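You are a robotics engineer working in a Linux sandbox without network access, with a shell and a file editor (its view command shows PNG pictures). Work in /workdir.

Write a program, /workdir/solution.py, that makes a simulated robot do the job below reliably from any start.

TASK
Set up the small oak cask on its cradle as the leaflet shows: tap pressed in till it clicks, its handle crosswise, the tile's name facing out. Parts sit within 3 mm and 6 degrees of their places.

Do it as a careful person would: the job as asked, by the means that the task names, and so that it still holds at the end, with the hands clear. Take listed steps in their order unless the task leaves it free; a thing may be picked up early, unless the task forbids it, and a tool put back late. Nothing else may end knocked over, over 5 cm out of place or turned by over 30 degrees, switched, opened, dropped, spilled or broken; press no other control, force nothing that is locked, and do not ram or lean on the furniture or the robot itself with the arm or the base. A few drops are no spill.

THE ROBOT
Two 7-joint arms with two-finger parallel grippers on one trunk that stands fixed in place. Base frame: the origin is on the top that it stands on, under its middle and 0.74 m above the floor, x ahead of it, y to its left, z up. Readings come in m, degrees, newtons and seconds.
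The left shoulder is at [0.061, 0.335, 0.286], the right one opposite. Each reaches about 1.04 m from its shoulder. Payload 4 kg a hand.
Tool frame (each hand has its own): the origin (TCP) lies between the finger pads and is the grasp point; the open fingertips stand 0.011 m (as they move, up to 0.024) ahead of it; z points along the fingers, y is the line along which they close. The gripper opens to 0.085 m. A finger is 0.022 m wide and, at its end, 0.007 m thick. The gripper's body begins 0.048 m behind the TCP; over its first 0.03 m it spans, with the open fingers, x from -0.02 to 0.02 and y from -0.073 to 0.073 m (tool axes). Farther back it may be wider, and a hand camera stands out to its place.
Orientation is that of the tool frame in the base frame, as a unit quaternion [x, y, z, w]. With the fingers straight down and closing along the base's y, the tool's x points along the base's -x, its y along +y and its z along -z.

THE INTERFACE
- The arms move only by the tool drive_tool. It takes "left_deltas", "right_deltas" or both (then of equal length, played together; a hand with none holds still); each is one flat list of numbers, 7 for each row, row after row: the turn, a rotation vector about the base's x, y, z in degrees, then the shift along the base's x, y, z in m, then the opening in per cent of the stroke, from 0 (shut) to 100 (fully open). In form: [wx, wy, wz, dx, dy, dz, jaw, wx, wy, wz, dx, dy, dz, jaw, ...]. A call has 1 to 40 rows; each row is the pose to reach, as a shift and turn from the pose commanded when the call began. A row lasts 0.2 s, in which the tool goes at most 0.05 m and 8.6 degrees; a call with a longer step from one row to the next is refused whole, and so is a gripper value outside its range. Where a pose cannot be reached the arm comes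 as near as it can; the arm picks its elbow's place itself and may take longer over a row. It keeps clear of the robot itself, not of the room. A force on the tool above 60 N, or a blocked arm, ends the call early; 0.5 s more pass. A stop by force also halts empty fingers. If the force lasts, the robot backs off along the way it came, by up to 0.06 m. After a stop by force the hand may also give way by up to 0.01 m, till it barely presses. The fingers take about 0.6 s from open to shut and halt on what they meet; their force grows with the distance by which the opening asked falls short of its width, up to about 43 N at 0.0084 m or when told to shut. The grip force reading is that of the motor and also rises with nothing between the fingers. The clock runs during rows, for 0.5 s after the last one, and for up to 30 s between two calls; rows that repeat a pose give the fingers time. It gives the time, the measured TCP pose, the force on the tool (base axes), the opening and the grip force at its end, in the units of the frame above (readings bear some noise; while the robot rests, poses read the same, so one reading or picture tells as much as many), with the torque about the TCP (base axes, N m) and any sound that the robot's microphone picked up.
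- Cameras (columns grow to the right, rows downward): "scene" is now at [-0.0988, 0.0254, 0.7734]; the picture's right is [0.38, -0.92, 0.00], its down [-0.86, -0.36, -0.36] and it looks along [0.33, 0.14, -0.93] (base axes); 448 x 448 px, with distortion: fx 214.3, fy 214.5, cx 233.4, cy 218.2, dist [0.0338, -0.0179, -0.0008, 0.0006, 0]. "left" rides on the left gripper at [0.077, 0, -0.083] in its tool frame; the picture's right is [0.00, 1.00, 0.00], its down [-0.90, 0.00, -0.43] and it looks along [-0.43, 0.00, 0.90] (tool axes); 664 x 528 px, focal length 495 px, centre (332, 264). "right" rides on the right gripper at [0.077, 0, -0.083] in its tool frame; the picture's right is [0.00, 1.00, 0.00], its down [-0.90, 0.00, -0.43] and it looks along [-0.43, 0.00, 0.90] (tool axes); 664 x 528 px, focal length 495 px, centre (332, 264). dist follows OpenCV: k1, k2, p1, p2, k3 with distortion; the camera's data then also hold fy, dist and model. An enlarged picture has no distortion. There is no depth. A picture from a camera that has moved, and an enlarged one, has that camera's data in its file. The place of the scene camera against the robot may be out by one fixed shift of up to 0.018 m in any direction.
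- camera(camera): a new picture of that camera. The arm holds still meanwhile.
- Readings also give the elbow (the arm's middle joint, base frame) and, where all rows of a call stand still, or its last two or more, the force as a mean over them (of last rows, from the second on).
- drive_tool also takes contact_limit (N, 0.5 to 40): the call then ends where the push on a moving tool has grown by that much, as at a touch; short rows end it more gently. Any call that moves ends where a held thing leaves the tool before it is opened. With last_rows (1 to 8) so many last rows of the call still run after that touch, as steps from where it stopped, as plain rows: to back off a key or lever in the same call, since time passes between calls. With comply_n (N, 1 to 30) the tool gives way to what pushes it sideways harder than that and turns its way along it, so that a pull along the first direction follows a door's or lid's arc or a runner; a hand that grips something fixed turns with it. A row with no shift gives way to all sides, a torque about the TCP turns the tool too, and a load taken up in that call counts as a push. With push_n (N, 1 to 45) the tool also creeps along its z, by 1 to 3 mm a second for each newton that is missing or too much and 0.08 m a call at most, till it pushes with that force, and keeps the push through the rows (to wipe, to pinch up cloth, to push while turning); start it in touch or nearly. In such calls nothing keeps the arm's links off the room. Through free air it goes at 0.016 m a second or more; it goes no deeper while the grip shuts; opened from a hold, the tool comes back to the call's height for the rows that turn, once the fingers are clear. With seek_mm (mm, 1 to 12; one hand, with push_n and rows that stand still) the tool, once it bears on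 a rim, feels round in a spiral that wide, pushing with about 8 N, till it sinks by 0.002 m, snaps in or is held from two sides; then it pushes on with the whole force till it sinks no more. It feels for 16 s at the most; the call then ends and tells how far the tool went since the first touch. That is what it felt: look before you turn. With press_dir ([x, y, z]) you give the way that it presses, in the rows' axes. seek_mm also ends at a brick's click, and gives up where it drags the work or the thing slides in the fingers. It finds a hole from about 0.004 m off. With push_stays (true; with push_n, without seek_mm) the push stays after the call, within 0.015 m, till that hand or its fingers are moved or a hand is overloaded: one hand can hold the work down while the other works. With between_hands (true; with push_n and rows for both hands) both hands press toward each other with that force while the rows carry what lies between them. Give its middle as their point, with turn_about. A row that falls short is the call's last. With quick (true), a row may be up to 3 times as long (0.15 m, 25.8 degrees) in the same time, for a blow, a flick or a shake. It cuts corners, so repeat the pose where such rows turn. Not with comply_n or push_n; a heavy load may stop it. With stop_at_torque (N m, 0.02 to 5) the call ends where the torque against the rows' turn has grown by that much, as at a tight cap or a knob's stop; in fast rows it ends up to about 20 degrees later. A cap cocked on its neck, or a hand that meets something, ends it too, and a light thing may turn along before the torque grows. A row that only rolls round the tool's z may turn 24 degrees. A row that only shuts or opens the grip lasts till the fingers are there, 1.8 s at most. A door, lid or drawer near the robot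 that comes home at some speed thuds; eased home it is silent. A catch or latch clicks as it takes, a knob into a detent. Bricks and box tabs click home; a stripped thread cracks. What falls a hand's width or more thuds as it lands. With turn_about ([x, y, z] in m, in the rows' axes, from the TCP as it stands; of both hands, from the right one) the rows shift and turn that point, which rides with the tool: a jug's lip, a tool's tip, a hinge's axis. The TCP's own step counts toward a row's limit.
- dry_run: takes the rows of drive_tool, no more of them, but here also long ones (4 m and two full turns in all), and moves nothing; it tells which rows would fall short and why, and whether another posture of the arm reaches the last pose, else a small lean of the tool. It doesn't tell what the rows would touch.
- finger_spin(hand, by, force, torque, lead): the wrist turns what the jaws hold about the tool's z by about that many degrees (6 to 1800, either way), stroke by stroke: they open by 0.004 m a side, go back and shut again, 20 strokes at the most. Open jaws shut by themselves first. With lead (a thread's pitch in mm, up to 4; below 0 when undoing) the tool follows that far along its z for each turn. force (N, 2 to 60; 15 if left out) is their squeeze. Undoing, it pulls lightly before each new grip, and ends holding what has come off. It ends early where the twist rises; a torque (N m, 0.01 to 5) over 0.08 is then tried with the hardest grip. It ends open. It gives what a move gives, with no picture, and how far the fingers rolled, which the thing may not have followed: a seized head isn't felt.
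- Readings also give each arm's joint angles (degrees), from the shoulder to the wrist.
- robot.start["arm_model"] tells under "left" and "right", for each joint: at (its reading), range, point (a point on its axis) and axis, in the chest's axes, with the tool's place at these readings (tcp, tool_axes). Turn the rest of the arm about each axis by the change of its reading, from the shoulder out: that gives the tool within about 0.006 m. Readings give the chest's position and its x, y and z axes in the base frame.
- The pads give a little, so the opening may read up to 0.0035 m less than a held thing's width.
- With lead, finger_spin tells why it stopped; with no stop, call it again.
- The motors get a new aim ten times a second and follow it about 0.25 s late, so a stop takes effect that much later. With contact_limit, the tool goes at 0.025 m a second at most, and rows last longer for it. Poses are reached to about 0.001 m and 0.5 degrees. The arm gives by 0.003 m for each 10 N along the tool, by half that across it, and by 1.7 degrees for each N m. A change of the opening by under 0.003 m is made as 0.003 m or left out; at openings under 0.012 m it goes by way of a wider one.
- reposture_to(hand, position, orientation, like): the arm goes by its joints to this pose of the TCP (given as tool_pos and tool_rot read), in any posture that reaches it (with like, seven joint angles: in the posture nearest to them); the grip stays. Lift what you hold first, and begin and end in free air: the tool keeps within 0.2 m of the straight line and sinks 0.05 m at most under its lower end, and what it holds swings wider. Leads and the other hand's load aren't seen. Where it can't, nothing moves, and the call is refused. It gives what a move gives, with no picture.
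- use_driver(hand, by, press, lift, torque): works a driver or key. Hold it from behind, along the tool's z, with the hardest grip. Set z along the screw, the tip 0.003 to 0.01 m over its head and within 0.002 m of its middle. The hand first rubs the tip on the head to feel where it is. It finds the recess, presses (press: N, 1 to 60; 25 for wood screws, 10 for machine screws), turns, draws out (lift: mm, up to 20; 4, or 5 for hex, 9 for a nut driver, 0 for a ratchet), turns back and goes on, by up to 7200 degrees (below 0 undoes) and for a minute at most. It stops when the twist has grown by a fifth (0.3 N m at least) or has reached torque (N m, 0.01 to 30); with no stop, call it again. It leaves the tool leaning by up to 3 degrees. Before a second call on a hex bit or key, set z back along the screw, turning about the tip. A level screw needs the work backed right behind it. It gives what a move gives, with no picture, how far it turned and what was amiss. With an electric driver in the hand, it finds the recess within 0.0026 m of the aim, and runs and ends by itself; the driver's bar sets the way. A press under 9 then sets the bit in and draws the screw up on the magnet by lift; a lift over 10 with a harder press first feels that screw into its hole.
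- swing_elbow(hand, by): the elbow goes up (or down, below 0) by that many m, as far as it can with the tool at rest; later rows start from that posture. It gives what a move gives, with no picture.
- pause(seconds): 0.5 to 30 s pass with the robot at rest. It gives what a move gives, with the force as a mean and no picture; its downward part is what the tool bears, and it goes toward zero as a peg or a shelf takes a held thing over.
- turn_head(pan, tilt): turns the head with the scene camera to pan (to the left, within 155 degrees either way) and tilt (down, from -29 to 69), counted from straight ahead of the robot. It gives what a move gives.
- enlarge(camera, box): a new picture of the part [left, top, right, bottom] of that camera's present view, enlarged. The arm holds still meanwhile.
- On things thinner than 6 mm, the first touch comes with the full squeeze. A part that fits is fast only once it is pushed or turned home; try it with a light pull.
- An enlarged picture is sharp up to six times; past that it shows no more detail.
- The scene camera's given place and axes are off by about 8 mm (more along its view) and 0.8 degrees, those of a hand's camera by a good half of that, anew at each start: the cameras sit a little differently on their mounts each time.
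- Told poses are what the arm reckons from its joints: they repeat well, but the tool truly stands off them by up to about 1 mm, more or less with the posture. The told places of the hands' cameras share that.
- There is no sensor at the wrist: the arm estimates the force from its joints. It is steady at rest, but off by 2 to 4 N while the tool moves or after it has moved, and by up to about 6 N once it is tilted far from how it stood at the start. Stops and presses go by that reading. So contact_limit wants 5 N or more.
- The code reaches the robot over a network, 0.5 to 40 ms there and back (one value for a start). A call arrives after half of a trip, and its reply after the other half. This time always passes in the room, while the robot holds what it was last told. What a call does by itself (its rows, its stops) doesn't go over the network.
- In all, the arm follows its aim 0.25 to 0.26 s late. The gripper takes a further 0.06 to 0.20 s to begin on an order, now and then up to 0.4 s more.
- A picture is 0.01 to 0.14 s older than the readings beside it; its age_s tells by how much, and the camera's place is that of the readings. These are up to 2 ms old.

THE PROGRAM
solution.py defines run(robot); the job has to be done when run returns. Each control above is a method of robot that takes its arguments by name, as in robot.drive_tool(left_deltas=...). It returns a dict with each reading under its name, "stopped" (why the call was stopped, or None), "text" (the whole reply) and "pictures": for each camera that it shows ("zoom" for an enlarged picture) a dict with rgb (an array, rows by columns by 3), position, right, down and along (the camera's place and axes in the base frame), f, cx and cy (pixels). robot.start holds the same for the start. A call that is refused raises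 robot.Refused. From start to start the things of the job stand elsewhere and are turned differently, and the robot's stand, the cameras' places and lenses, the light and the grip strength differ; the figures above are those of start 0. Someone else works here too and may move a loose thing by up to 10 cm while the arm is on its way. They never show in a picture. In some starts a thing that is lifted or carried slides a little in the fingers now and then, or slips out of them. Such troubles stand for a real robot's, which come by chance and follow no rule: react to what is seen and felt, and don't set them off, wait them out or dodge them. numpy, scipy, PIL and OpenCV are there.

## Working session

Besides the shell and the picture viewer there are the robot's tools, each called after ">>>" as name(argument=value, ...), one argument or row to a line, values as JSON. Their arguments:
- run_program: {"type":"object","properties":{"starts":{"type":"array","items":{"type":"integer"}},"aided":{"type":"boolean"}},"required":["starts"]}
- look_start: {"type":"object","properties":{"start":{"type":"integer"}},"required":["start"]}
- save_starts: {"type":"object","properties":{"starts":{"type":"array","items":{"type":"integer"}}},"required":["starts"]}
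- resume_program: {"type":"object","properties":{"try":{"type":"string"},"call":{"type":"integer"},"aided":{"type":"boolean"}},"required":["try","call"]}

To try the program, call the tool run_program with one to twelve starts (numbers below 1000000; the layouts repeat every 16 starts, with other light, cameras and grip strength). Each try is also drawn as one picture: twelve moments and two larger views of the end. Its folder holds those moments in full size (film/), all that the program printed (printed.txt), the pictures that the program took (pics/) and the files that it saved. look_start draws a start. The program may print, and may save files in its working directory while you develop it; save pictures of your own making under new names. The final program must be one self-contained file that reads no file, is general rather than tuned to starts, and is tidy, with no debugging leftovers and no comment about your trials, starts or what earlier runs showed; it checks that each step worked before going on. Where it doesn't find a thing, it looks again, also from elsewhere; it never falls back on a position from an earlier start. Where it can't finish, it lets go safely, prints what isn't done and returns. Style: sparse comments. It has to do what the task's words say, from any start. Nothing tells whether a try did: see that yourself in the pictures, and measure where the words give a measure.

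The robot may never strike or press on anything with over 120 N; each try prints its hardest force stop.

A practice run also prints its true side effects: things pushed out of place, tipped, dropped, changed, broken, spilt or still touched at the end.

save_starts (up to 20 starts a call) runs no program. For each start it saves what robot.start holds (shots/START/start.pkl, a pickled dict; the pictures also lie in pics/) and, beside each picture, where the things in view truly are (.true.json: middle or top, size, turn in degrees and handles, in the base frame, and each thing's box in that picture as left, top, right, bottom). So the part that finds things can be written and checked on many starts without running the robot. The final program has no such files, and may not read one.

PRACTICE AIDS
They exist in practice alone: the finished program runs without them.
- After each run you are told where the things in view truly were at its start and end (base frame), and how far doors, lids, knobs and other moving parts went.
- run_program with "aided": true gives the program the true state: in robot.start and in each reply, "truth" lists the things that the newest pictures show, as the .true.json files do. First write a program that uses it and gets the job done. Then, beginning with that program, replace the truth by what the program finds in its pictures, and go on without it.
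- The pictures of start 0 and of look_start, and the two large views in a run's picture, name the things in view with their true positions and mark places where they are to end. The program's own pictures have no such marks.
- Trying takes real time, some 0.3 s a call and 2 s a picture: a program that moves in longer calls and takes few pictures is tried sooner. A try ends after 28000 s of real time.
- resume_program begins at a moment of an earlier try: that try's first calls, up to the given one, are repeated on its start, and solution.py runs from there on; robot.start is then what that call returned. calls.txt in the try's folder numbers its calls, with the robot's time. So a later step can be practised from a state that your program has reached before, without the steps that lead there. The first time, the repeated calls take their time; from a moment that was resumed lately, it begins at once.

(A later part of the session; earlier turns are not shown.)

View /workdir/dev/m.png

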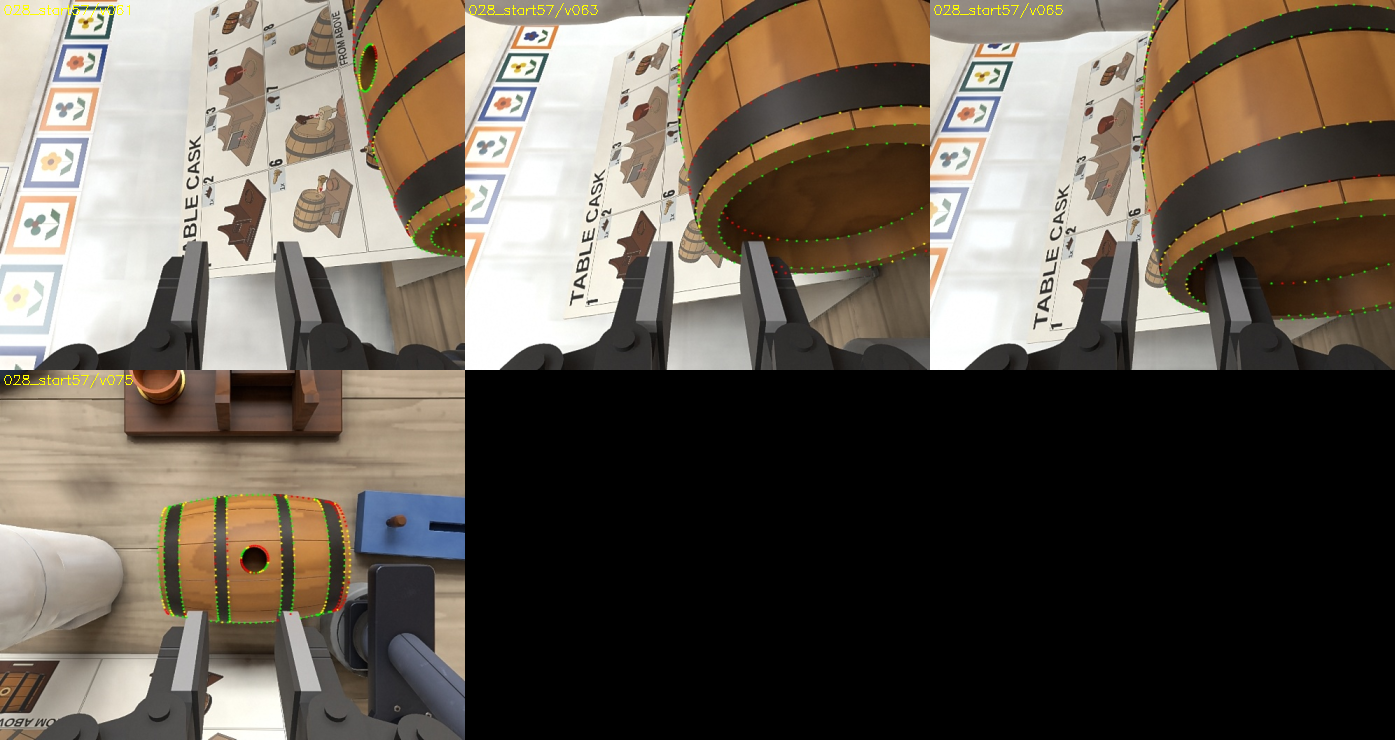

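```bash
cd /workdir && wc -l src/*.py && cat src/00_geom.py src/10_shape.py src/20_parts.py
```

```text
  107 src/00_geom.py
  107 src/10_shape.py
  120 src/20_parts.py
  208 src/30_fit.py
  112 src/35_find.py
   80 src/40_arm.py
  133 src/45_hand.py
  155 src/50_bench.py
  314 src/60_job.py
  140 src/65_cask.py
  101 src/70_run.py
 1577 total
"""Sets up the table cask: tile, cup, cask, tap, handle, bung and vent peg, in the leaflet's order."""
from contextlib import suppress
from dataclasses import dataclass
from functools import cached_property
from operator import itemgetter

import cv2
import numpy as np
from scipy.spatial import cKDTree
from scipy.spatial.transform import Rotation

MM = 0.001
EX, EY, EZ = np.eye(3)


class Trouble(Exception):
    """A step that could not be finished."""


class Missing(Trouble):
    def __init__(self, part):
        super().__init__(f'the {part.name} is not where it was expected')
        self.part = part


# ---------------------------------------------------------------- poses

def unit(v):
    v = np.asarray(v, float)
    return v / np.linalg.norm(v, axis=-1, keepdims=True)


def pose(R=None, p=(0, 0, 0)):
    T = np.eye(4)
    T[:3, :3] = np.eye(3) if R is None else R
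    T[:3, 3] = p
    return T


def shift(*p):
    return pose(None, np.ravel(p))


def turn(axis, degrees):
    return pose(Rotation.from_rotvec(unit(axis) * degrees, degrees=True).as_matrix())


def twist(v):
    return pose(Rotation.from_rotvec(v[3:]).as_matrix(), v[:3])


def untwist(T):
    return np.r_[T[:3, 3], Rotation.from_matrix(T[:3, :3]).as_rotvec()]


def inv(T):
    return pose(T[:3, :3].T, -T[:3, :3].T @ T[:3, 3])


def adjoint(T):
    R = T[:3, :3]
    return np.block([[R, np.cross(T[:3, 3], R.T).T], [0 * R, R]])


def carry(T, P):
    return np.asarray(P, float) @ T[:3, :3].T + T[:3, 3]


def frame(z, x, p=(0, 0, 0)):
    z = unit(z)
    x = unit(x - z * np.dot(x, z))
    return pose(np.column_stack([x, np.cross(z, x), z]), p)


def flat(x, y, yaw=0.0, z=0.0):
    return shift(x, y, z) @ turn(EZ, yaw)


def yaw_of(T):
    return np.degrees(np.arctan2(T[1, 0], T[0, 0]))


def angle(a, b):
    return np.degrees(np.arccos(np.clip(unit(a) @ unit(b), -1, 1)))


def apart(A, B):
    """Distance (m) and angle (degrees) between two poses."""
    v = untwist(inv(A) @ B)
    return np.linalg.norm(v[:3]), np.degrees(np.linalg.norm(v[3:]))


def between(A, B, t):
    w = Rotation.from_matrix(B[:3, :3] @ A[:3, :3].T).as_rotvec()
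    return pose(Rotation.from_rotvec(w * t).as_matrix() @ A[:3, :3], A[:3, 3] + t * (B[:3, 3] - A[:3, 3]))


def interpolate(way, step, swing):
    """Poses along way, at most step (m) and swing (degrees) apart, and closer at either end."""
    marks = np.r_[0, np.cumsum([max(d / step, a / swing, 1e-6) for d, a in map(apart, way, way[1:])])]
    speed = np.ones(int(np.ceil(marks[-1])) + 2 * (marks[-1] > 1))
    speed[[0, -1]] = 0.5
    rows = []
    for s in np.interp(np.cumsum(speed) / speed.sum() * marks[-1], marks, range(len(way))):
        i = min(int(s), len(way) - 2)
        rows.append(between(way[i], way[i + 1], s - i))
    return rows


# ---------------------------------------------------------------- shapes (sizes in mm)

class Shape:
    """A part's edges and volume, in its own frame."""

    def __init__(self, spacing):
        self.spacing = spacing
        self.curves, self.cones, self.solids, self.hollows = [], [], [], []

    def count(self, length):
        return max(2, int(length / self.spacing))

    def path(self, *corners, closed=False):
        corners = np.array(corners + corners[:1] * closed, float)
        for a, b in zip(corners, corners[1:]):
            n = self.count(np.linalg.norm(b - a))
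            P = a + np.linspace(0, 1, 2 * n + 1)[1::2, None] * (b - a)
            self.curves.append((P * MM, np.tile(unit(b - a), (n, 1))))

    def arc(self, at, radius, height, first=0, last=360):
        n = self.count(radius * np.radians(last - first))
        a = np.radians(np.linspace(first, last, 2 * n + 1)[1::2])
        P = np.c_[radius * np.cos(a), radius * np.sin(a), np.full(n, height)]
        self.curves.append((carry(at, P * MM), np.c_[-np.sin(a), np.cos(a), 0 * a] @ at[:3, :3].T))

    def prism(self, outline, low, high, at=np.eye(4), hollow=False, edges='lhs'):
        """A convex outline (anticlockwise) drawn out along z; edges at its low and high end and its sides."""
        xy = np.array(outline, float)
        normal = unit(np.roll(xy, -1, 0) - xy) @ [[0, -1], [1, 0]]
        reach = (normal * xy).sum(1)

        def depth(P):
            Q = carry(inv(at), P) / MM
            return np.minimum((reach - Q[:, :2] @ normal.T).min(1), np.minimum(Q[:, 2] - low, high - Q[:, 2]))

        (self.hollows if hollow else self.solids).append(depth)
        ends = [carry(at, np.c_[xy, np.full(len(xy), z)] * MM) / MM for z in (low, high)]
        for key, end in zip('lh', ends):
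            if key in edges:
                self.path(*end, closed=True)
        if 's' in edges:
            for a, b in zip(*ends):
                self.path(a, b)

    def box(self, x, y, z, **how):
        self.prism([(x[0], y[0]), (x[1], y[0]), (x[1], y[1]), (x[0], y[1])], *z, **how)

    def lathe(self, profile, rings=(), at=np.eye(4), hollow=False):
        """A profile of (radius, height) turned about z; rings are the corners that show as circles."""
        r, z = np.array(profile, float).T

        def depth(P):
            Q = carry(inv(at), P) / MM
            side = np.interp(Q[:, 2], z, r) - np.hypot(Q[:, 0], Q[:, 1])
            return np.minimum(side, np.minimum(Q[:, 2] - z[0], z[-1] - Q[:, 2]))

        (self.hollows if hollow else self.solids).append(depth)
        for i in rings:
            self.arc(at, r[i], z[i])
        for i in range(len(r) - 1):
            if not hollow and z[i + 1] - z[i] > 1.5:
                n = self.count(z[i + 1] - z[i])
                self.cones.append((at, r[i] * MM, z[i] * MM, r[i + 1] * MM, z[i + 1] * MM, n))

    def depth(self, P):
        """How many mm each point lies inside the part; below 0 outside."""
        d = np.max([f(P) for f in self.solids], axis=0)
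        for f in self.hollows:
            d = np.minimum(d, -f(P))
        return d

    def edges(self, eye):
        """Points and directions of the creases, and of the outline as it is seen from eye."""
        curves = list(self.curves)
        for at, r0, z0, r1, z1, n in self.cones:
            e = carry(inv(at), eye)
            cosine = (r0 + (r1 - r0) / (z1 - z0) * (e[2] - z0)) / max(np.hypot(e[0], e[1]), 1e-6)
            if abs(cosine) < 0.97:
                for a in np.arctan2(e[1], e[0]) + np.arccos(cosine) * np.array([1, -1]):
                    A, B = carry(at, [[r * np.cos(a), r * np.sin(a), z] for r, z in ((r0, z0), (r1, z1))])
                    curves.append((A + np.linspace(0, 1, 2 * n + 1)[1::2, None] * (B - A), np.tile(unit(B - A), (n, 1))))
        return np.vstack([c[0] for c in curves]), np.vstack([c[1] for c in curves])

    def finish(self):
        P = np.vstack([self.edges(eye)[0] for eye in (EX + 0.1 * EY, EY + 0.1 * EZ, EZ + 0.1 * EX)])
        self.low, self.high = P.min(0) - 0.004, P.max(0) + 0.004
        return self

    def hides(self, eye, P):
        """Which points the part hides from eye."""
        ray = unit(eye - P)
        with np.errstate(divide='ignore', invalid='ignore'):
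            bounds = (np.array([self.low, self.high])[:, None] - P) / ray
        near = np.maximum(np.nanmax(bounds.min(0), axis=1), 0.0008)
        far = np.minimum(np.nanmin(bounds.max(0), axis=1), np.linalg.norm(eye - P, axis=1))
        hidden = far > near
        if hidden.any():
            t = near[hidden, None] + (far - near)[hidden, None] * np.linspace(0, 1, 32) ** 2
            Q = P[hidden, None] + t[..., None] * ray[hidden, None]
            hidden[hidden] = (self.depth(Q.reshape(-1, 3)).reshape(t.shape) > 0.15).any(1)
        return hidden


ALONG_X = frame(EX, EY)
ALONG_Y = frame(EY, EZ)


# ---------------------------------------------------------------- the parts, as the leaflet draws them

def cradle_shape():
    """Origin: the bench under the seated cask's middle; x to the slot, y to the ring."""
    s = Shape(5)
    s.box((-60.5, 101.5), (-94, 159.8), (0, 10.8))
    s.box((78.1, 97.9), (-35.8, 35.8), (10.8, 24), edges='hs')
    s.box((-5.3, 5.3), (-36, 36), (10.8, 40.5), edges='h')
    saddle = shift(0, 0, 0.1185) @ ALONG_Y
    s.lathe([(60, -60), (60, 60)], at=saddle, hollow=True)
    for near, far in ((36, 50), (-50, -36)):
        s.box((-56, 56), (near, far), (10.8, 83), edges='s')
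        for side in (1, -1):
            s.path((48 * side, near, 83), (56 * side, near, 83), (56 * side, far, 83), (48 * side, far, 83))
        for y in (near, far):
            s.arc(saddle, 60, y, 128, 232)
    s.spacing = 3
    s.box((83.2, 92.8), (-29, 29), (10.8, 24.01), hollow=True, edges='h')
    for radius in (24.4, 28.2):
        s.arc(shift(0, 0.1163, 0), radius, 15.5)
    return s.finish()


def belly(y):
    return 62 - 10.1 * (y / 80) ** 2


def cask_shape():
    """Origin: its middle; y to the tap hole, z to the bung hole."""
    s = Shape(5)
    s.lathe([(belly(y), y) for y in np.linspace(-80, 80, 11)], (0, 10), ALONG_Y)
    for y in (22, 32, 62, 75, -22, -32, -62, -75):
        s.arc(ALONG_Y, belly(y) + 0.3, y)
    s.lathe([(44.8, 65.7), (44.8, 80), (44.8, 120)], (0, 1), ALONG_Y, True)
    s.lathe([(44.8, -120), (44.8, -80), (44.8, -65.7)], (1, 2), ALONG_Y, True)
    s.spacing = 1.5
    s.arc(np.eye(4), 11, 61.6)
    s.arc(shift(0, 0, -0.0265) @ ALONG_Y, 7.4, 65.7)
    return s.finish()


def holder_shape(length):
    s = Shape(5)
    s.box((-length / 2, length / 2), (-35, 35), (0, 24))
    return s.finish()


def tile_shape():
    """Origin: the middle of its foot; the name faces -y."""
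    s = Shape(2)
    s.prism([(0, -26.8), (1.8, -28.1), (40, -28.1), (40, 28.1), (1.8, 28.1), (0, 26.8)], -4.05, 4.05, ALONG_Y)
    return s.finish()


def cup_shape():
    s = Shape(3)
    s.lathe([(21.4, 0), (23.8, 3.2), (23.9, 6.9), (28, 30)], (0, 1, 2, 3))
    s.lathe([(19.5, 5.5), (24.4, 30.01)], (0, 1), hollow=True)
    return s.finish()


def tap_shape():
    """Origin: the middle of its block; x to the tip, z to the handle's hole."""
    s = Shape(2)
    s.box((-12, 12.5), (-11.8, 11.8), (-12, 11.4))
    s.lathe([(10.2, 12.5), (9.1, 42.3), (10.9, 46.7), (10.9, 50.8), (7.3, 50.81), (7.3, 64.7), (5.6, 68.9)], (3, 6), ALONG_X)
    s.lathe([(5, -28), (5, -12)], (0,))
    s.spacing = 1.2
    s.lathe([(5.4, -6.3), (5.4, 10.5), (5.9, 11.41)], (0, 2), hollow=True)
    return s.finish()


def handle_shape():
    """Origin: its foot; the bar runs along y."""
    s = Shape(2)
    half = [(8, 22), (19, 30), (19, 40), (15, 44)]
    s.prism(half + [(-y, z) for y, z in half[::-1]], -5, 5, ALONG_X)
    s.lathe([(3.7, 0), (5.2, 3.1), (5.2, 22)], (0,))
    return s.finish()


def bung_shape():
    s = Shape(2)
    s.lathe([(8.5, 0), (10.6, 4.3), (10.6, 16), (13.6, 23.3), (13.6, 34)], (0, 3, 4))
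    s.spacing = 1.2
    s.arc(np.eye(4), 4.4, 34)
    return s.finish()


def peg_shape():
    s = Shape(1.2)
    s.lathe([(1.95, 0), (3.2, 3.3), (3.2, 18.5), (6.35, 24), (6.35, 36), (4, 39)], (0, 5))
    return s.finish()


def fingertip(width):
    """How far the fingertips stand ahead of the TCP at this opening (both in m)."""
    def rise(w):
        return np.sqrt(0.057 ** 2 - (w / 2 - 0.005) ** 2)

    return 0.0111 + 0.0116 * (rise(width) - rise(0.085)) / (rise(0) - rise(0.085))


def fingers(width):
    s = Shape(1.5)
    tip = fingertip(width) / MM
    for side in (1, -1):
        pad, seam, back = side * (width / MM / 2 + np.array([0.05, 1.55, 6.65]))
        s.path((11, seam, tip - 4.7), (11, seam, tip - 37.5), (11, back, tip - 37.5), (11, back, tip - 4.7))
        s.path((9.55, pad, tip - 1.4), (9.55, back, tip - 1.4))
        if width > 0.03:
            s.path((6.3, pad, tip), (-6.3, pad, tip))
            s.path((-11, pad, tip - 4.7), (-11, pad, tip - 30))
        s.box((-11, 11), sorted((pad, back)), (tip - 37.5, tip - 3), edges='')
        s.box((-8, 8), sorted((pad, back)), (tip - 37.5, tip), edges='')
        s.box((-7, 7), sorted((pad + 3 * side, pad + 16 * side)), (tip - 70, tip - 13), edges='')
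    s.low, s.high = np.array([-0.012, -0.065, -0.06]), np.array([0.012, 0.065, 0.026])
    return s
```

```bash
cd /workdir && cat src/30_fit.py src/35_find.py
```

```text
# ---------------------------------------------------------------- fitting shapes to pictures

CAMERA = frame([-np.sin(np.radians(25.5)), 0, np.cos(np.radians(25.5))], EY, [0.077, 0, -0.083])


class Body:
    """Something with a pose to be found: T is the estimate, drawn toward prior by sigma (mm, degrees).

    All three count in the frame of its parent: another body, a hand, or None for the base.
    """

    def __init__(self, shape, T, sigma=(1,) * 6, parent=None):
        self.shape = shape
        self.expect(parent, T, sigma)

    def expect(self, parent, T, sigma):
        self.parent, self.T, self.prior = parent, T, T
        self.sigma = np.r_[np.array(sigma[:3]) * MM, np.radians(sigma[3:])]

    @property
    def place(self):
        return self.parent.place @ self.T if self.parent else self.T

    @property
    def chain(self):
        return [*self.parent.chain, self] if isinstance(self.parent, Body) else [self]


class View:
    """One picture with its camera; mount is the camera's error on its mount, slack the arm's at this pose."""

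    def __init__(self, picture, hand):
        self.rgb = np.ascontiguousarray(picture['rgb'][..., :3])
        self.soft = cv2.GaussianBlur(self.rgb.astype(np.float32), (0, 0), 0.7)
        self.f, self.centre = picture['f'], np.array([picture['cx'], picture['cy']]) - 0.5
        axes = np.column_stack([picture[k] for k in ('right', 'down', 'along')])
        self.told = pose(Rotation.from_matrix(axes).as_matrix(), picture['position'])
        self.hand, self.mount = hand, hand.mount
        self.slack = Body(None, np.eye(4), (0.6, 0.6, 0.6, 0.12, 0.12, 0.12))
        self.fingers = Body(fingers(hand.width), np.eye(4), parent=hand)

    @property
    def tool(self):
        return self.told @ self.slack.T @ inv(CAMERA)

    @property
    def camera(self):
        return self.told @ self.slack.T @ self.mount.T

    def seen(self, body):
        """The body's pose in the camera's frame."""
        if body.parent is self.hand:
            return inv(self.camera) @ self.tool @ body.T
        return inv(self.camera) @ body.place

    def pixels(self, Q):
        return self.f * Q[..., :2] / np.maximum(Q[..., 2:], 1e-3) + self.centre

    def project(self, P):
        return self.pixels(carry(inv(self.camera), P))

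    def inside(self, uv, border=3):
        return ((uv > border) & (uv < np.array(self.rgb.shape[1::-1]) - 1 - border)).all(-1)

    def outline(self, body, others=(), whole=False):
        """The body's visible edge points: in its frame, in the picture, and their normals there."""
        M = self.seen(body)
        P, D = body.shape.edges(inv(M)[:3, 3])
        Q = carry(M, P)
        keep = (whole | self.inside(self.pixels(Q))) & (Q[:, 2] > 0.03)
        for other in {body} if whole and body.parent is not self.hand else {body, self.fingers, *others}:
            back = inv(self.seen(other))
            keep[keep] = ~other.shape.hides(back[:3, 3], carry(back, Q[keep]))
        P, Q, D = P[keep], Q[keep], D[keep] @ M[:3, :3].T
        uv = self.pixels(Q)
        along = self.pixels(Q + 1e-4 * D) - uv
        keep = np.linalg.norm(along, axis=1) > 0.2e-4 * self.f / Q[:, 2]
        return P[keep], uv[keep], unit(along[keep]) @ [[0, 1], [-1, 0]]

    def telling(self, body, P, normal):
        """How much each edge point tells: all alike, but on a held part as much as it moves when that slides."""
        if body.parent is not self.hand:
            return np.ones(len(P))
        Q = carry(self.seen(body), P)
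        g = np.c_[normal, -(normal * Q[:, :2]).sum(1) / Q[:, 2]] @ CAMERA[:3, :3].T
        return np.hypot(g[:, 0], g[:, 2]) + 0.1

    def profiles(self, uv, normal, steps):
        """Colours across each edge point."""
        grid = uv[:, None] + steps[:, None] * normal[:, None]
        side = 1.3 * normal[:, None, ::-1] * [1, -1]
        maps = [(grid + k * side).astype(np.float32) for k in (-1, 0, 1)]
        return sum(cv2.remap(self.soft, m, None, cv2.INTER_LINEAR, borderMode=cv2.BORDER_REPLICATE) for m in maps) / 3

    @cached_property
    def warmth(self):
        """How much redder than the bench each pixel is."""
        ratio = np.log((self.soft[..., 0] + 4) / (self.soft[..., 2] + 4))
        pale = ratio[(ratio > -0.15) & (ratio < 0.55) & (self.soft[..., 1] > 0.5 * np.median(self.soft[..., 1]))]
        return cv2.blur(ratio - (np.median(pale) if pale.size else 0.25), (3, 3))

    @cached_property
    def ridges(self):
        """For eight directions, how clear an edge passes near each pixel."""
        gx, gy = (cv2.Sobel(np.sqrt(self.soft), cv2.CV_32F, *d, scale=1 / 8) for d in ((1, 0), (0, 1)))
        a, b = (gx * gx - gy * gy).sum(2), 2 * (gx * gy).sum(2)
        size = np.hypot(a, b) + 1e-9
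        clear = size / (size + 0.2 ** 2)
        turns = np.arange(8) * np.pi / 4
        maps = [(clear * np.maximum((a * np.cos(t) + b * np.sin(t)) / size, 0) ** 2).astype(np.float32) for t in turns]
        return np.array([cv2.GaussianBlur(cv2.dilate(m, np.ones((5, 5))), (0, 0), 1.5) for m in maps])

    def sample(self, image, uv, *layer):
        u, v = np.moveaxis(np.clip(np.rint(uv).astype(int), 0, np.array(self.rgb.shape[1::-1]) - 1), -1, 0)
        return image[(*layer, v, u)]

    def rate(self, body, shifts, points=80):
        """How well the body's edges would agree for each of these shifts (camera axes)."""
        M = self.seen(body)
        P, _, normal = self.outline(body, whole=True)
        if len(P) < 12:
            return np.zeros(len(shifts))
        total = self.telling(body, P, normal).cumsum()
        some = np.searchsorted(total, (np.arange(points) + 0.5) / points * total[-1])
        layer = np.rint(np.arctan2(normal[some, 1], normal[some, 0]) * 8 / np.pi).astype(int) % 8
        uv = self.pixels(carry(M, P[some]) + shifts[:, None])
        return np.where(self.inside(uv), self.sample(self.ridges, uv, layer), 0.25).mean(1)

    def edges_near(self, uv, normal, reach):
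        """For each point, the offset of the likeliest edge within reach (pixels) and how clear it is, 0 to 1."""
        steps = np.arange(-2 * int(reach) - 3, 2 * int(reach) + 4) / 2
        colour = self.profiles(uv, normal, steps)
        slope = np.linalg.norm(colour[:, 2:] - colour[:, :-2], axis=2)
        before, here, after = slope[:, :-2], slope[:, 1:-1], slope[:, 2:]
        score = np.sqrt(here) * ((here >= before) & (here > after)) * np.exp(-(steps[2:-2] / reach) ** 2)
        at = np.arange(len(uv)), score.argmax(1)
        bend = np.minimum(before[at] - 2 * here[at] + after[at], -1e-6)
        offset = steps[2:-2][at[1]] + np.clip(0.25 * (before[at] - after[at]) / bend, -0.25, 0.25)
        contrast = here[at] * np.sqrt(110 / (colour[:, 2:-2][at].mean(1) + 10))
        return offset, np.clip((contrast - 4) / 12, 0, 1) * (score[at] > 0)


def crowded(uv, normal):
    """Points with another edge of the model close beside them."""
    pairs = cKDTree(uv).query_pairs(5.0, output_type='ndarray')
    i, j = pairs.T
    across = np.abs(((uv[j] - uv[i]) * normal[i]).sum(1))
    close = (across > 1.0) & (across < 3.5) & (np.abs((normal[i] * normal[j]).sum(1)) > 0.9)
    return np.isin(np.arange(len(uv)), pairs[close])


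def match(view, body, others, reach):
    P, uv, normal = view.outline(body, others)
    if len(P) < 6:
        return None
    offset, clear = view.edges_near(uv, normal, reach)
    weight = clear * np.where(crowded(uv, normal), 0.15, 1)
    return P, uv + offset[:, None] * normal, normal, weight * min(1, 120 / max(weight.sum(), 1))


def linearise(view, body, P, target, normal):
    """Errors of matched points in pixels, and their slopes for a motion of the body and of the camera."""
    M = view.seen(body)
    Q = carry(M, P)
    error = ((target - view.pixels(Q)) * normal).sum(1)
    g = view.f / Q[:, 2:] * np.c_[normal, -(normal * Q[:, :2]).sum(1) / Q[:, 2]]
    own = g @ M[:3, :3]
    return error, np.c_[own, np.cross(P, own)], -np.c_[g, np.cross(Q, g)]


def fit(pairs, free, others=(), reaches=(8, 5, 3, 2)):
    """Moves the free bodies (parts, mounts, slacks) till the edges agree for each pair of view and body."""
    column = {body: slice(6 * i, 6 * i + 6) for i, body in enumerate(free)}
    size = 6 * len(column)
    for reach in reaches:
        found = [(view, body, match(view, body, others, reach)) for view, body in pairs]
        for scale in (0.6 * reach, 0.35 * reach, 0.25 * reach):
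            H, b = np.zeros((size, size)), np.zeros(size)
            for body, c in column.items():
                root = np.kron(np.eye(2), body.T[:3, :3]) / body.sigma[:, None]
                H[c, c] += root.T @ root
                b[c] += root.T @ root @ untwist(inv(body.T) @ body.prior)
            for view, body, matched in found:
                if matched is None:
                    continue
                error, by_body, by_camera = linearise(view, body, *matched[:3])
                weight = matched[3] / (1 + (error / scale) ** 2) ** 2
                J = np.zeros((len(error), size))
                slopes = {link: by_body @ adjoint(inv(body.place) @ link.place) for link in body.chain}
                slopes.update({view.mount: by_camera, view.slack: by_camera * (body.parent is not view.hand)})
                for what in slopes.keys() & column.keys():
                    J[:, column[what]] = slopes[what]
                H += J.T @ (J * weight[:, None])
                b += J.T @ (weight * error)
            step = np.linalg.solve(H, b)
            for body, c in column.items():
                body.T = body.T @ twist(step[c])


def agreement(view, body, others=()):
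    """The share of the body's visible edge points that lie on an edge of the picture."""
    P, uv, normal = view.outline(body, others)
    if len(uv) < 12:
        return 0.0
    offset, clear = view.edges_near(uv, normal, 3)
    return np.average((np.abs(offset) < 1.3) & (clear > 0.1), weights=view.telling(body, P, normal))


# ---------------------------------------------------------------- finding things

HELD = (0.6, 0.3, 1.2, 1, 1.2, 1)


def grid(*axes):
    return np.stack(np.meshgrid(*axes, indexing='ij'), -1).reshape(-1, len(axes))


def seat_camera(view):
    """Finds the camera's place on its mount from the fingers in the picture."""
    steps = np.arange(-14, 14.1, 0.8) * MM
    shifts = grid(steps, steps, steps)
    view.mount.T = shift(-shifts[view.rate(view.fingers, shifts, 60).argmax()])
    fit([(view, view.fingers)], [view.mount], reaches=(4, 3, 2))


def lock_on(view, body, others):
    """Fits one body from where it is expected, else from the best start nearby; gives its agreement."""
    def settle(T, reaches):
        body.T = T
        fit([(view, body)], [body], others, reaches)
        return agreement(view, body, others), body.T

    expected = body.T
    best = settle(expected, (8, 5, 3))
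    if best[0] < 0.8:
        body.T = expected
        steps = np.arange(-0.012, 0.012, 0.003 * max(view.seen(body)[2, 3], 0.1))
        shifts = grid(steps, steps, [0])
        score, T = settle(expected @ shift(shifts[view.rate(body, shifts).argmax()] @ view.seen(body)[:3, :3]), (5, 3, 3))
        if score > best[0] + 0.12:
            best = score, T
    body.T = best[1]
    return best[0]


def follow_slide(view, body, others):
    """Fits a held part, which may have slid between the pads, most likely straight down; gives its agreement."""
    expected, down = body.T, -view.tool[2, :3]

    def doubt(shifts, degrees):
        sunk = np.maximum(shifts @ down, 0)
        return 20 * np.linalg.norm(shifts - np.multiply.outer(sunk, down), axis=-1) + 3 * sunk + degrees / 70

    def settle(T):
        body.expect(view.hand, T, HELD)
        fit([(view, body)], [body], others, (4, 3, 2))
        moved, score = body.T @ inv(expected), agreement(view, body, others)
        return score - doubt(moved[:3, 3], apart(moved, np.eye(4))[1]), score, body.T

    shifts, guesses = grid(np.arange(-15, 15, 0.6), [0], np.arange(-5, 22, 0.6)) * MM, []
    for tilt in range(-16, 17, 2):
        body.T = turn(EY, tilt) @ expected
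        rating = view.rate(body, shifts @ CAMERA[:3, :3]) - doubt(shifts, abs(tilt)) / 2
        guesses.append((rating.max(), shift(shifts[rating.argmax()]) @ body.T))
    starts = [expected, *(T for _, T in sorted(guesses, key=itemgetter(0))[-5:])]
    _, score, T = max(map(settle, starts), key=itemgetter(0))
    body.expect(view.hand, T, HELD)
    return score


def follow_sag(view, body, others):
    """Fits a part that hangs from the other hand, and may have swung down about its own x; gives its agreement."""
    expected, results = body.T, []
    for degrees in range(0, -20, -6):
        body.T = body.prior = turn(expected[:3, 0], degrees) @ expected
        results.append((lock_on(view, body, others), body.T))
        if results[-1][0] > 0.75:
            break
    score, body.T = max(results, key=itemgetter(0))
    body.prior = body.T
    return score


def search(view, part, rests, centre, radius, others=()):
    """Looks for a part in one of its rest poses within radius of centre; gives its agreement and pose."""
    steps = np.arange(-radius, radius, 0.005 * view.camera[2, 3] + 0.0005)
    spots = grid(centre[0] + steps, centre[1] + steps, [0])
    middle = (part.shape.low + part.shape.high) / 2
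    uv = view.project(spots + carry(rests[0], middle) * EZ)
    tinted = cv2.blur(((view.warmth > part.warmth[0]) & (view.warmth < part.warmth[1])).astype(np.float32), (15, 15))
    spots = spots[view.inside(uv) & (view.sample(tinted, uv) > 0.2)]
    trial, guesses = Body(part.shape, np.eye(4)), []
    cells = np.floor((spots[:, :2] - centre[:2]) / 0.2 + 0.5)
    for cell in np.unique(cells, axis=0):
        near = spots[(cells == cell).all(1)]
        mean = near.mean(0)
        for rest in rests:
            trial.T = shift(mean - carry(rest, middle) * [1, 1, 0]) @ rest
            rating = view.rate(trial, (near - mean) @ view.camera[:3, :3], 60)
            guesses.append((rating.max(), shift(near[rating.argmax()] - mean) @ trial.T))
    results = []
    for _, T in sorted(guesses, key=itemgetter(0))[-8:]:
        trial.expect(None, T, (5, 5, 2, 1, 1, 5))
        fit([(view, trial)], [trial], others, (8, 5, 3))
        shown = len(view.outline(trial, others)[0]) / max(len(view.outline(trial, whole=True)[0]), 1)
        results.append((agreement(view, trial, others) * min(1, shown / 0.8), trial.T))
    return max(results, key=itemgetter(0), default=(0.0, None))


def printed(view, tile):
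    """Whether the tile's -y face, which the view has to show, bears the name."""
    face = grid(np.arange(-20, 20, 0.5), [-4.05], np.arange(15, 33, 0.5)) * MM
    dark, light = np.percentile(view.sample(view.soft[..., 1], view.project(carry(tile.place, face))), (5, 80))
    return dark < 0.82 * light


def turned(rest, step, span=360, middle=0):
    return [turn(EZ, middle + yaw) @ rest for yaw in np.arange(-span / 2, span / 2, step)]
```

```bash
cd /workdir && cat src/40_arm.py src/45_hand.py
```

```text
# ---------------------------------------------------------------- arms

def hover(side, lean=0.0, at=(0, 0, 0)):
    """A downward tool pose with the camera toward azimuth side; lean tips the wrist toward the camera's side."""
    return shift(at) @ turn(EZ, side) @ turn(EY, lean) @ turn(EX, 180)


def gaze(target, distance, side, slant=0.0):
    """The tool pose whose camera looks at target from azimuth side, slant degrees off the vertical."""
    T = hover(side, slant - 25.5)
    camera = T @ CAMERA
    return shift(target - distance * camera[:3, 2] - camera[:3, 3]) @ T


def back(T, distance):
    return T @ shift(0, 0, -distance)


def above(T, height):
    return shift(0, 0, height) @ T


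def euler(order, angles):
    return Rotation.from_euler(order, angles).as_matrix()


class Arm:
    """An arm's joint angles in closed form, good to a few degrees."""
    SWIVELS = np.radians(np.arange(-90, 91, 10))

    def __init__(self, start, name):
        model = start['arm_model'][name]
        points = np.array(model['point']) @ start['chest axes'] + start['chest position']
        self.shoulder = np.r_[points[0, :2], points[1, 2]]
        self.upper, self.fore = np.linalg.norm(points[[3, 5]] - points[[1, 3]], axis=1)
        self.reach = np.linalg.norm(np.subtract(model['tcp'], model['point'][5]))
        self.low, self.high = np.array(model['range']).T
        self.inward = 0.18 if name == 'left' else 0.4
        up = np.sign(model['axis'][0][2])
        self.signs = np.array([up, 1, -up, 1, -up, 1, -up])

    def postures(self, T):
        """Joint angles for each swivel of the elbow and either wrist flip, and the degrees left to the nearest limit.

        An elbow that swings in toward the other arm counts as at a limit.
        """
        wrist = back(T, self.reach)[:3, 3] - self.shoulder
        span = np.clip(np.linalg.norm(wrist), 0.12, self.upper + self.fore - 1e-4)
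        line = unit(wrist)
        along = (span ** 2 + self.upper ** 2 - self.fore ** 2) / (2 * span)
        up = unit(EZ - line * line[2])
        round_ = np.outer(np.cos(self.SWIVELS), up) + np.outer(np.sin(self.SWIVELS), np.cross(line, up))
        elbow = along * line + np.sqrt(self.upper ** 2 - along ** 2) * round_
        q = np.zeros((len(elbow), 7))
        q[:, 0], q[:, 1] = np.arctan2(elbow[:, 1], elbow[:, 0]), np.arccos(elbow[:, 2] / self.upper)
        behind = elbow[:, :2] @ wrist[:2] < 0
        q[behind, 0] += np.pi
        q[behind, 1] *= -1
        fore = np.einsum('nji,nj->ni', euler('ZY', q[:, :2]), unit(span * line - elbow))
        q[:, 2], q[:, 3] = np.arctan2(fore[:, 1], fore[:, 0]), np.arccos(fore[:, 2])
        rest = (euler('ZY', q[:, :2]) @ euler('ZY', q[:, 2:4])).transpose(0, 2, 1) @ T[:3, :3] @ np.diag([-1, -1, 1])
        q[:, 4], q[:, 5] = np.arctan2(rest[:, 1, 2], rest[:, 0, 2]), np.arccos(np.clip(rest[:, 2, 2], -1, 1))
        q[:, 6] = np.arctan2(rest[:, 2, 1], -rest[:, 2, 0])
        flipped = q * [1, 1, 1, 1, 1, -1, 1] + np.pi * np.array([0, 0, 0, 0, 1, 0, 1])
        q = (np.degrees(np.vstack([q, flipped])) * self.signs + 180) % 360 - 180
        margin = np.minimum(q - self.low, self.high - q)
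        margin[:, 3] = np.minimum(2 * margin[:, 3], q[:, 3] - 15)
        aside = self.inward + np.sign(self.shoulder[1]) * elbow[:, 1]
        return q, np.minimum(margin.min(1), np.tile(3 + 500 * aside, 2))

    def follow(self, path):
        """The best posture to begin a chain of poses with, and its worth: below -50 where it cannot be followed."""
        q, margin = map(np.array, zip(*(self.postures(T) for T in path)))
        torn = (np.abs(np.diff(q, axis=0)) > 170).any((0, 2))
        least = margin.min(0) - 3
        worth = np.minimum(least, 15) - 100 * (torn | (least < 0))
        worth -= np.tile(np.abs(np.degrees(self.SWIVELS)), 2) / 4 + 0.02 * np.abs(q[0, :, 4])
        return q[0, worth.argmax()], worth.max()


def hull(width):
    """Points on a gripper's outside (tool frame), and how many times each one's distance from a thing counts."""
    def block(x, y, z):
        axes = [np.linspace(a, b, int(abs(b - a) / 11) + 2) for a, b in (x, y, z)]
        P = grid(*axes)
        return P[sum(np.isin(P[:, i], axes[i][[0, -1]]) for i in range(3)) > 0]

    def barrel(radius, z):
        a, h = grid(np.arange(24) * np.pi / 12, np.arange(*z, 15)).T
        return np.c_[radius * np.cos(a), radius * np.sin(a), h]

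    half, tip = width / MM / 2, fingertip(width) / MM
    pads = np.vstack([block((-9, 9), (s * half, s * (half + 6.6)), (tip - 37, tip - 1.5)) for s in (1, -1)])
    contour = np.array([(half + 12, tip - 24), (half + 31, tip - 47), (61 + 0.28 * half, -60), (61 + 0.16 * half, -85)])
    y, z = (np.interp(np.linspace(0, 3, 13), range(4), values) for values in contour.T)
    links = [np.c_[x * np.where(z < tip - 40, 14, 8), s * y, z] for x in (-1, 0, 1) for s in (1, -1)]
    body = np.vstack([*links, block((-20, 20), (-13 - half, 13 + half), (-78, tip - 52)),
                      block((-60, -30), (-20, 20), (-110, -70)), block((55, 95), (-22, 22), (-102, -60)),
                      block((30, 76), (-45, 45), (-170, -130)), barrel(40, (-150, -70)), barrel(48, (-370, -150))])
    return np.vstack([pads, body]) * MM, np.r_[np.full(len(pads), 3), np.ones(len(body))]


class Hand:
    """One arm with its gripper and camera."""
    CRUISE = 0.29

    def __init__(self, robot, name, readings):
        self.robot, self.name, self.readings = robot, name, readings
        self.arm = Arm(robot.start, name)
        self.mount = Body(None, np.eye(4), (4, 4, 4, 0.5, 0.5, 0.5))
        self.bias, self.tare, self.jaw = np.eye(4), np.zeros(3), 100
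        readings[f'{name}_aim'] = self.read('tool_pos')

    def call(self, control, **arguments):
        reply = getattr(self.robot, control)(**arguments)
        self.readings.update(reply)
        self.readings['sounds'] += [line for line in reply['text'].splitlines() if line.startswith('heard')]
        for name in ('left', 'right'):
            rows = arguments.get(f'{name}_deltas')
            if reply['stopped'] or name == arguments.get('hand') or rows and 'out of reach' in reply['text']:
                self.readings[f'{name}_aim'] = np.array(self.readings[f'{name}_tool_pos'])
            elif rows:
                self.readings[f'{name}_aim'] = self.readings[f'{name}_aim'] + rows[-4:-1]
        return reply

    def read(self, key):
        return np.array(self.readings[f'{self.name}_{key}'], float)

    @property
    def told(self):
        return pose(Rotation.from_quat(self.read('tool_rot')).as_matrix(), self.read('tool_pos'))

    @property
    def place(self):
        """The tool's told pose, corrected by the last picture."""
        return self.told @ self.bias

    @property
    def width(self):
        return float(self.read('grip_width'))

    @property
    def load(self):
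        return self.read('ft_force') - self.tare

    def zero(self):
        self.tare = self.read('ft_force')

    def deltas(self, rows, begin):
        turns = [Rotation.from_matrix(T[:3, :3] @ begin[:3, :3].T).as_rotvec(degrees=True) for T in rows]
        return [float(v) for w, T in zip(turns, rows) for v in (*w, *(T[:3, 3] - begin[:3, 3]), self.jaw)]

    def drive(self, rows, begin, **how):
        return self.call('drive_tool', **{f'{self.name}_deltas': self.deltas(rows, begin)}, **how)

    def reach(self, *way, step=0.035, swing=7.0, opening=None, **how):
        """Drives the tool straight from pose to pose; tells whether it got there."""
        if opening is not None:
            self.jaw = float(np.clip(opening / 0.085 * 100, 0, 100))
        lag = self.read('aim') - self.read('tool_pos')
        begin = shift(lag if np.linalg.norm(lag) > 0.002 else lag / 2) @ self.place
        rows = interpolate([begin, *way], step, swing)
        rows.append(rows[-1])
        for i in range(0, len(rows), 40):
            if self.drive(rows[i:i + 40], begin, **how)['stopped']:
                return False
            begin = rows[i:i + 40][-1]
        distance, degrees = apart(self.place, begin)
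        return distance < 0.008 and degrees < 4

    def move(self, *way, **how):
        if not self.reach(*way, **how):
            raise Trouble(f'the {self.name} hand was stopped on its way')

    def open(self, opening):
        self.jaw = float(np.clip(opening / 0.085 * 100, 0, 100))
        self.drive([np.eye(4)] * 3, np.eye(4))

    def rise(self):
        """Goes up to cruising height, drawing in where the arm is stretched."""
        if self.place[2, 3] < self.CRUISE - 0.02:
            top = above(self.place, self.CRUISE - self.place[2, 3])
            wrist = back(top, self.arm.reach)[:3, 3] - self.arm.shoulder
            excess = max(0, np.linalg.norm(wrist) - 0.66)
            self.reach(between(self.place, top, 0.3), shift(-1.2 * excess * unit(wrist * [1, 1, 0])) @ top)

    def travel(self, path):
        """Goes over everything to the first pose of path, in a posture that can follow the rest."""
        over = above(path[0], max(0, self.CRUISE - path[0][2, 3]))
        posture, _ = self.arm.follow([over, *path])
        self.rise()
        self.bias = np.eye(4)
        try:
            self.call('reposture_to', hand=self.name, position=over[:3, 3].tolist(), like=posture.tolist(),
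                      orientation=Rotation.from_matrix(over[:3, :3]).as_quat().tolist())
        except self.robot.Refused:
            self.move(over)
        if apart(self.place, path[0])[0] > 0.003:
            self.move(path[0])

    def look(self):
        return View(self.call('camera', camera=self.name)['pictures'][self.name], self)


def bear(loads):
    """Shifts the hands' aims together, so that each comes nearer to bearing its load (N, base axes)."""
    rows = {}
    for hand, load in loads.items():
        offset = np.clip((hand.load - load) * 0.5, -9, 9) * MM
        rows[f'{hand.name}_deltas'] = hand.deltas([shift(t * offset) for t in (0.3, 0.7, 1, 1)], np.eye(4))
    next(iter(loads)).call('drive_tool', **rows)
```

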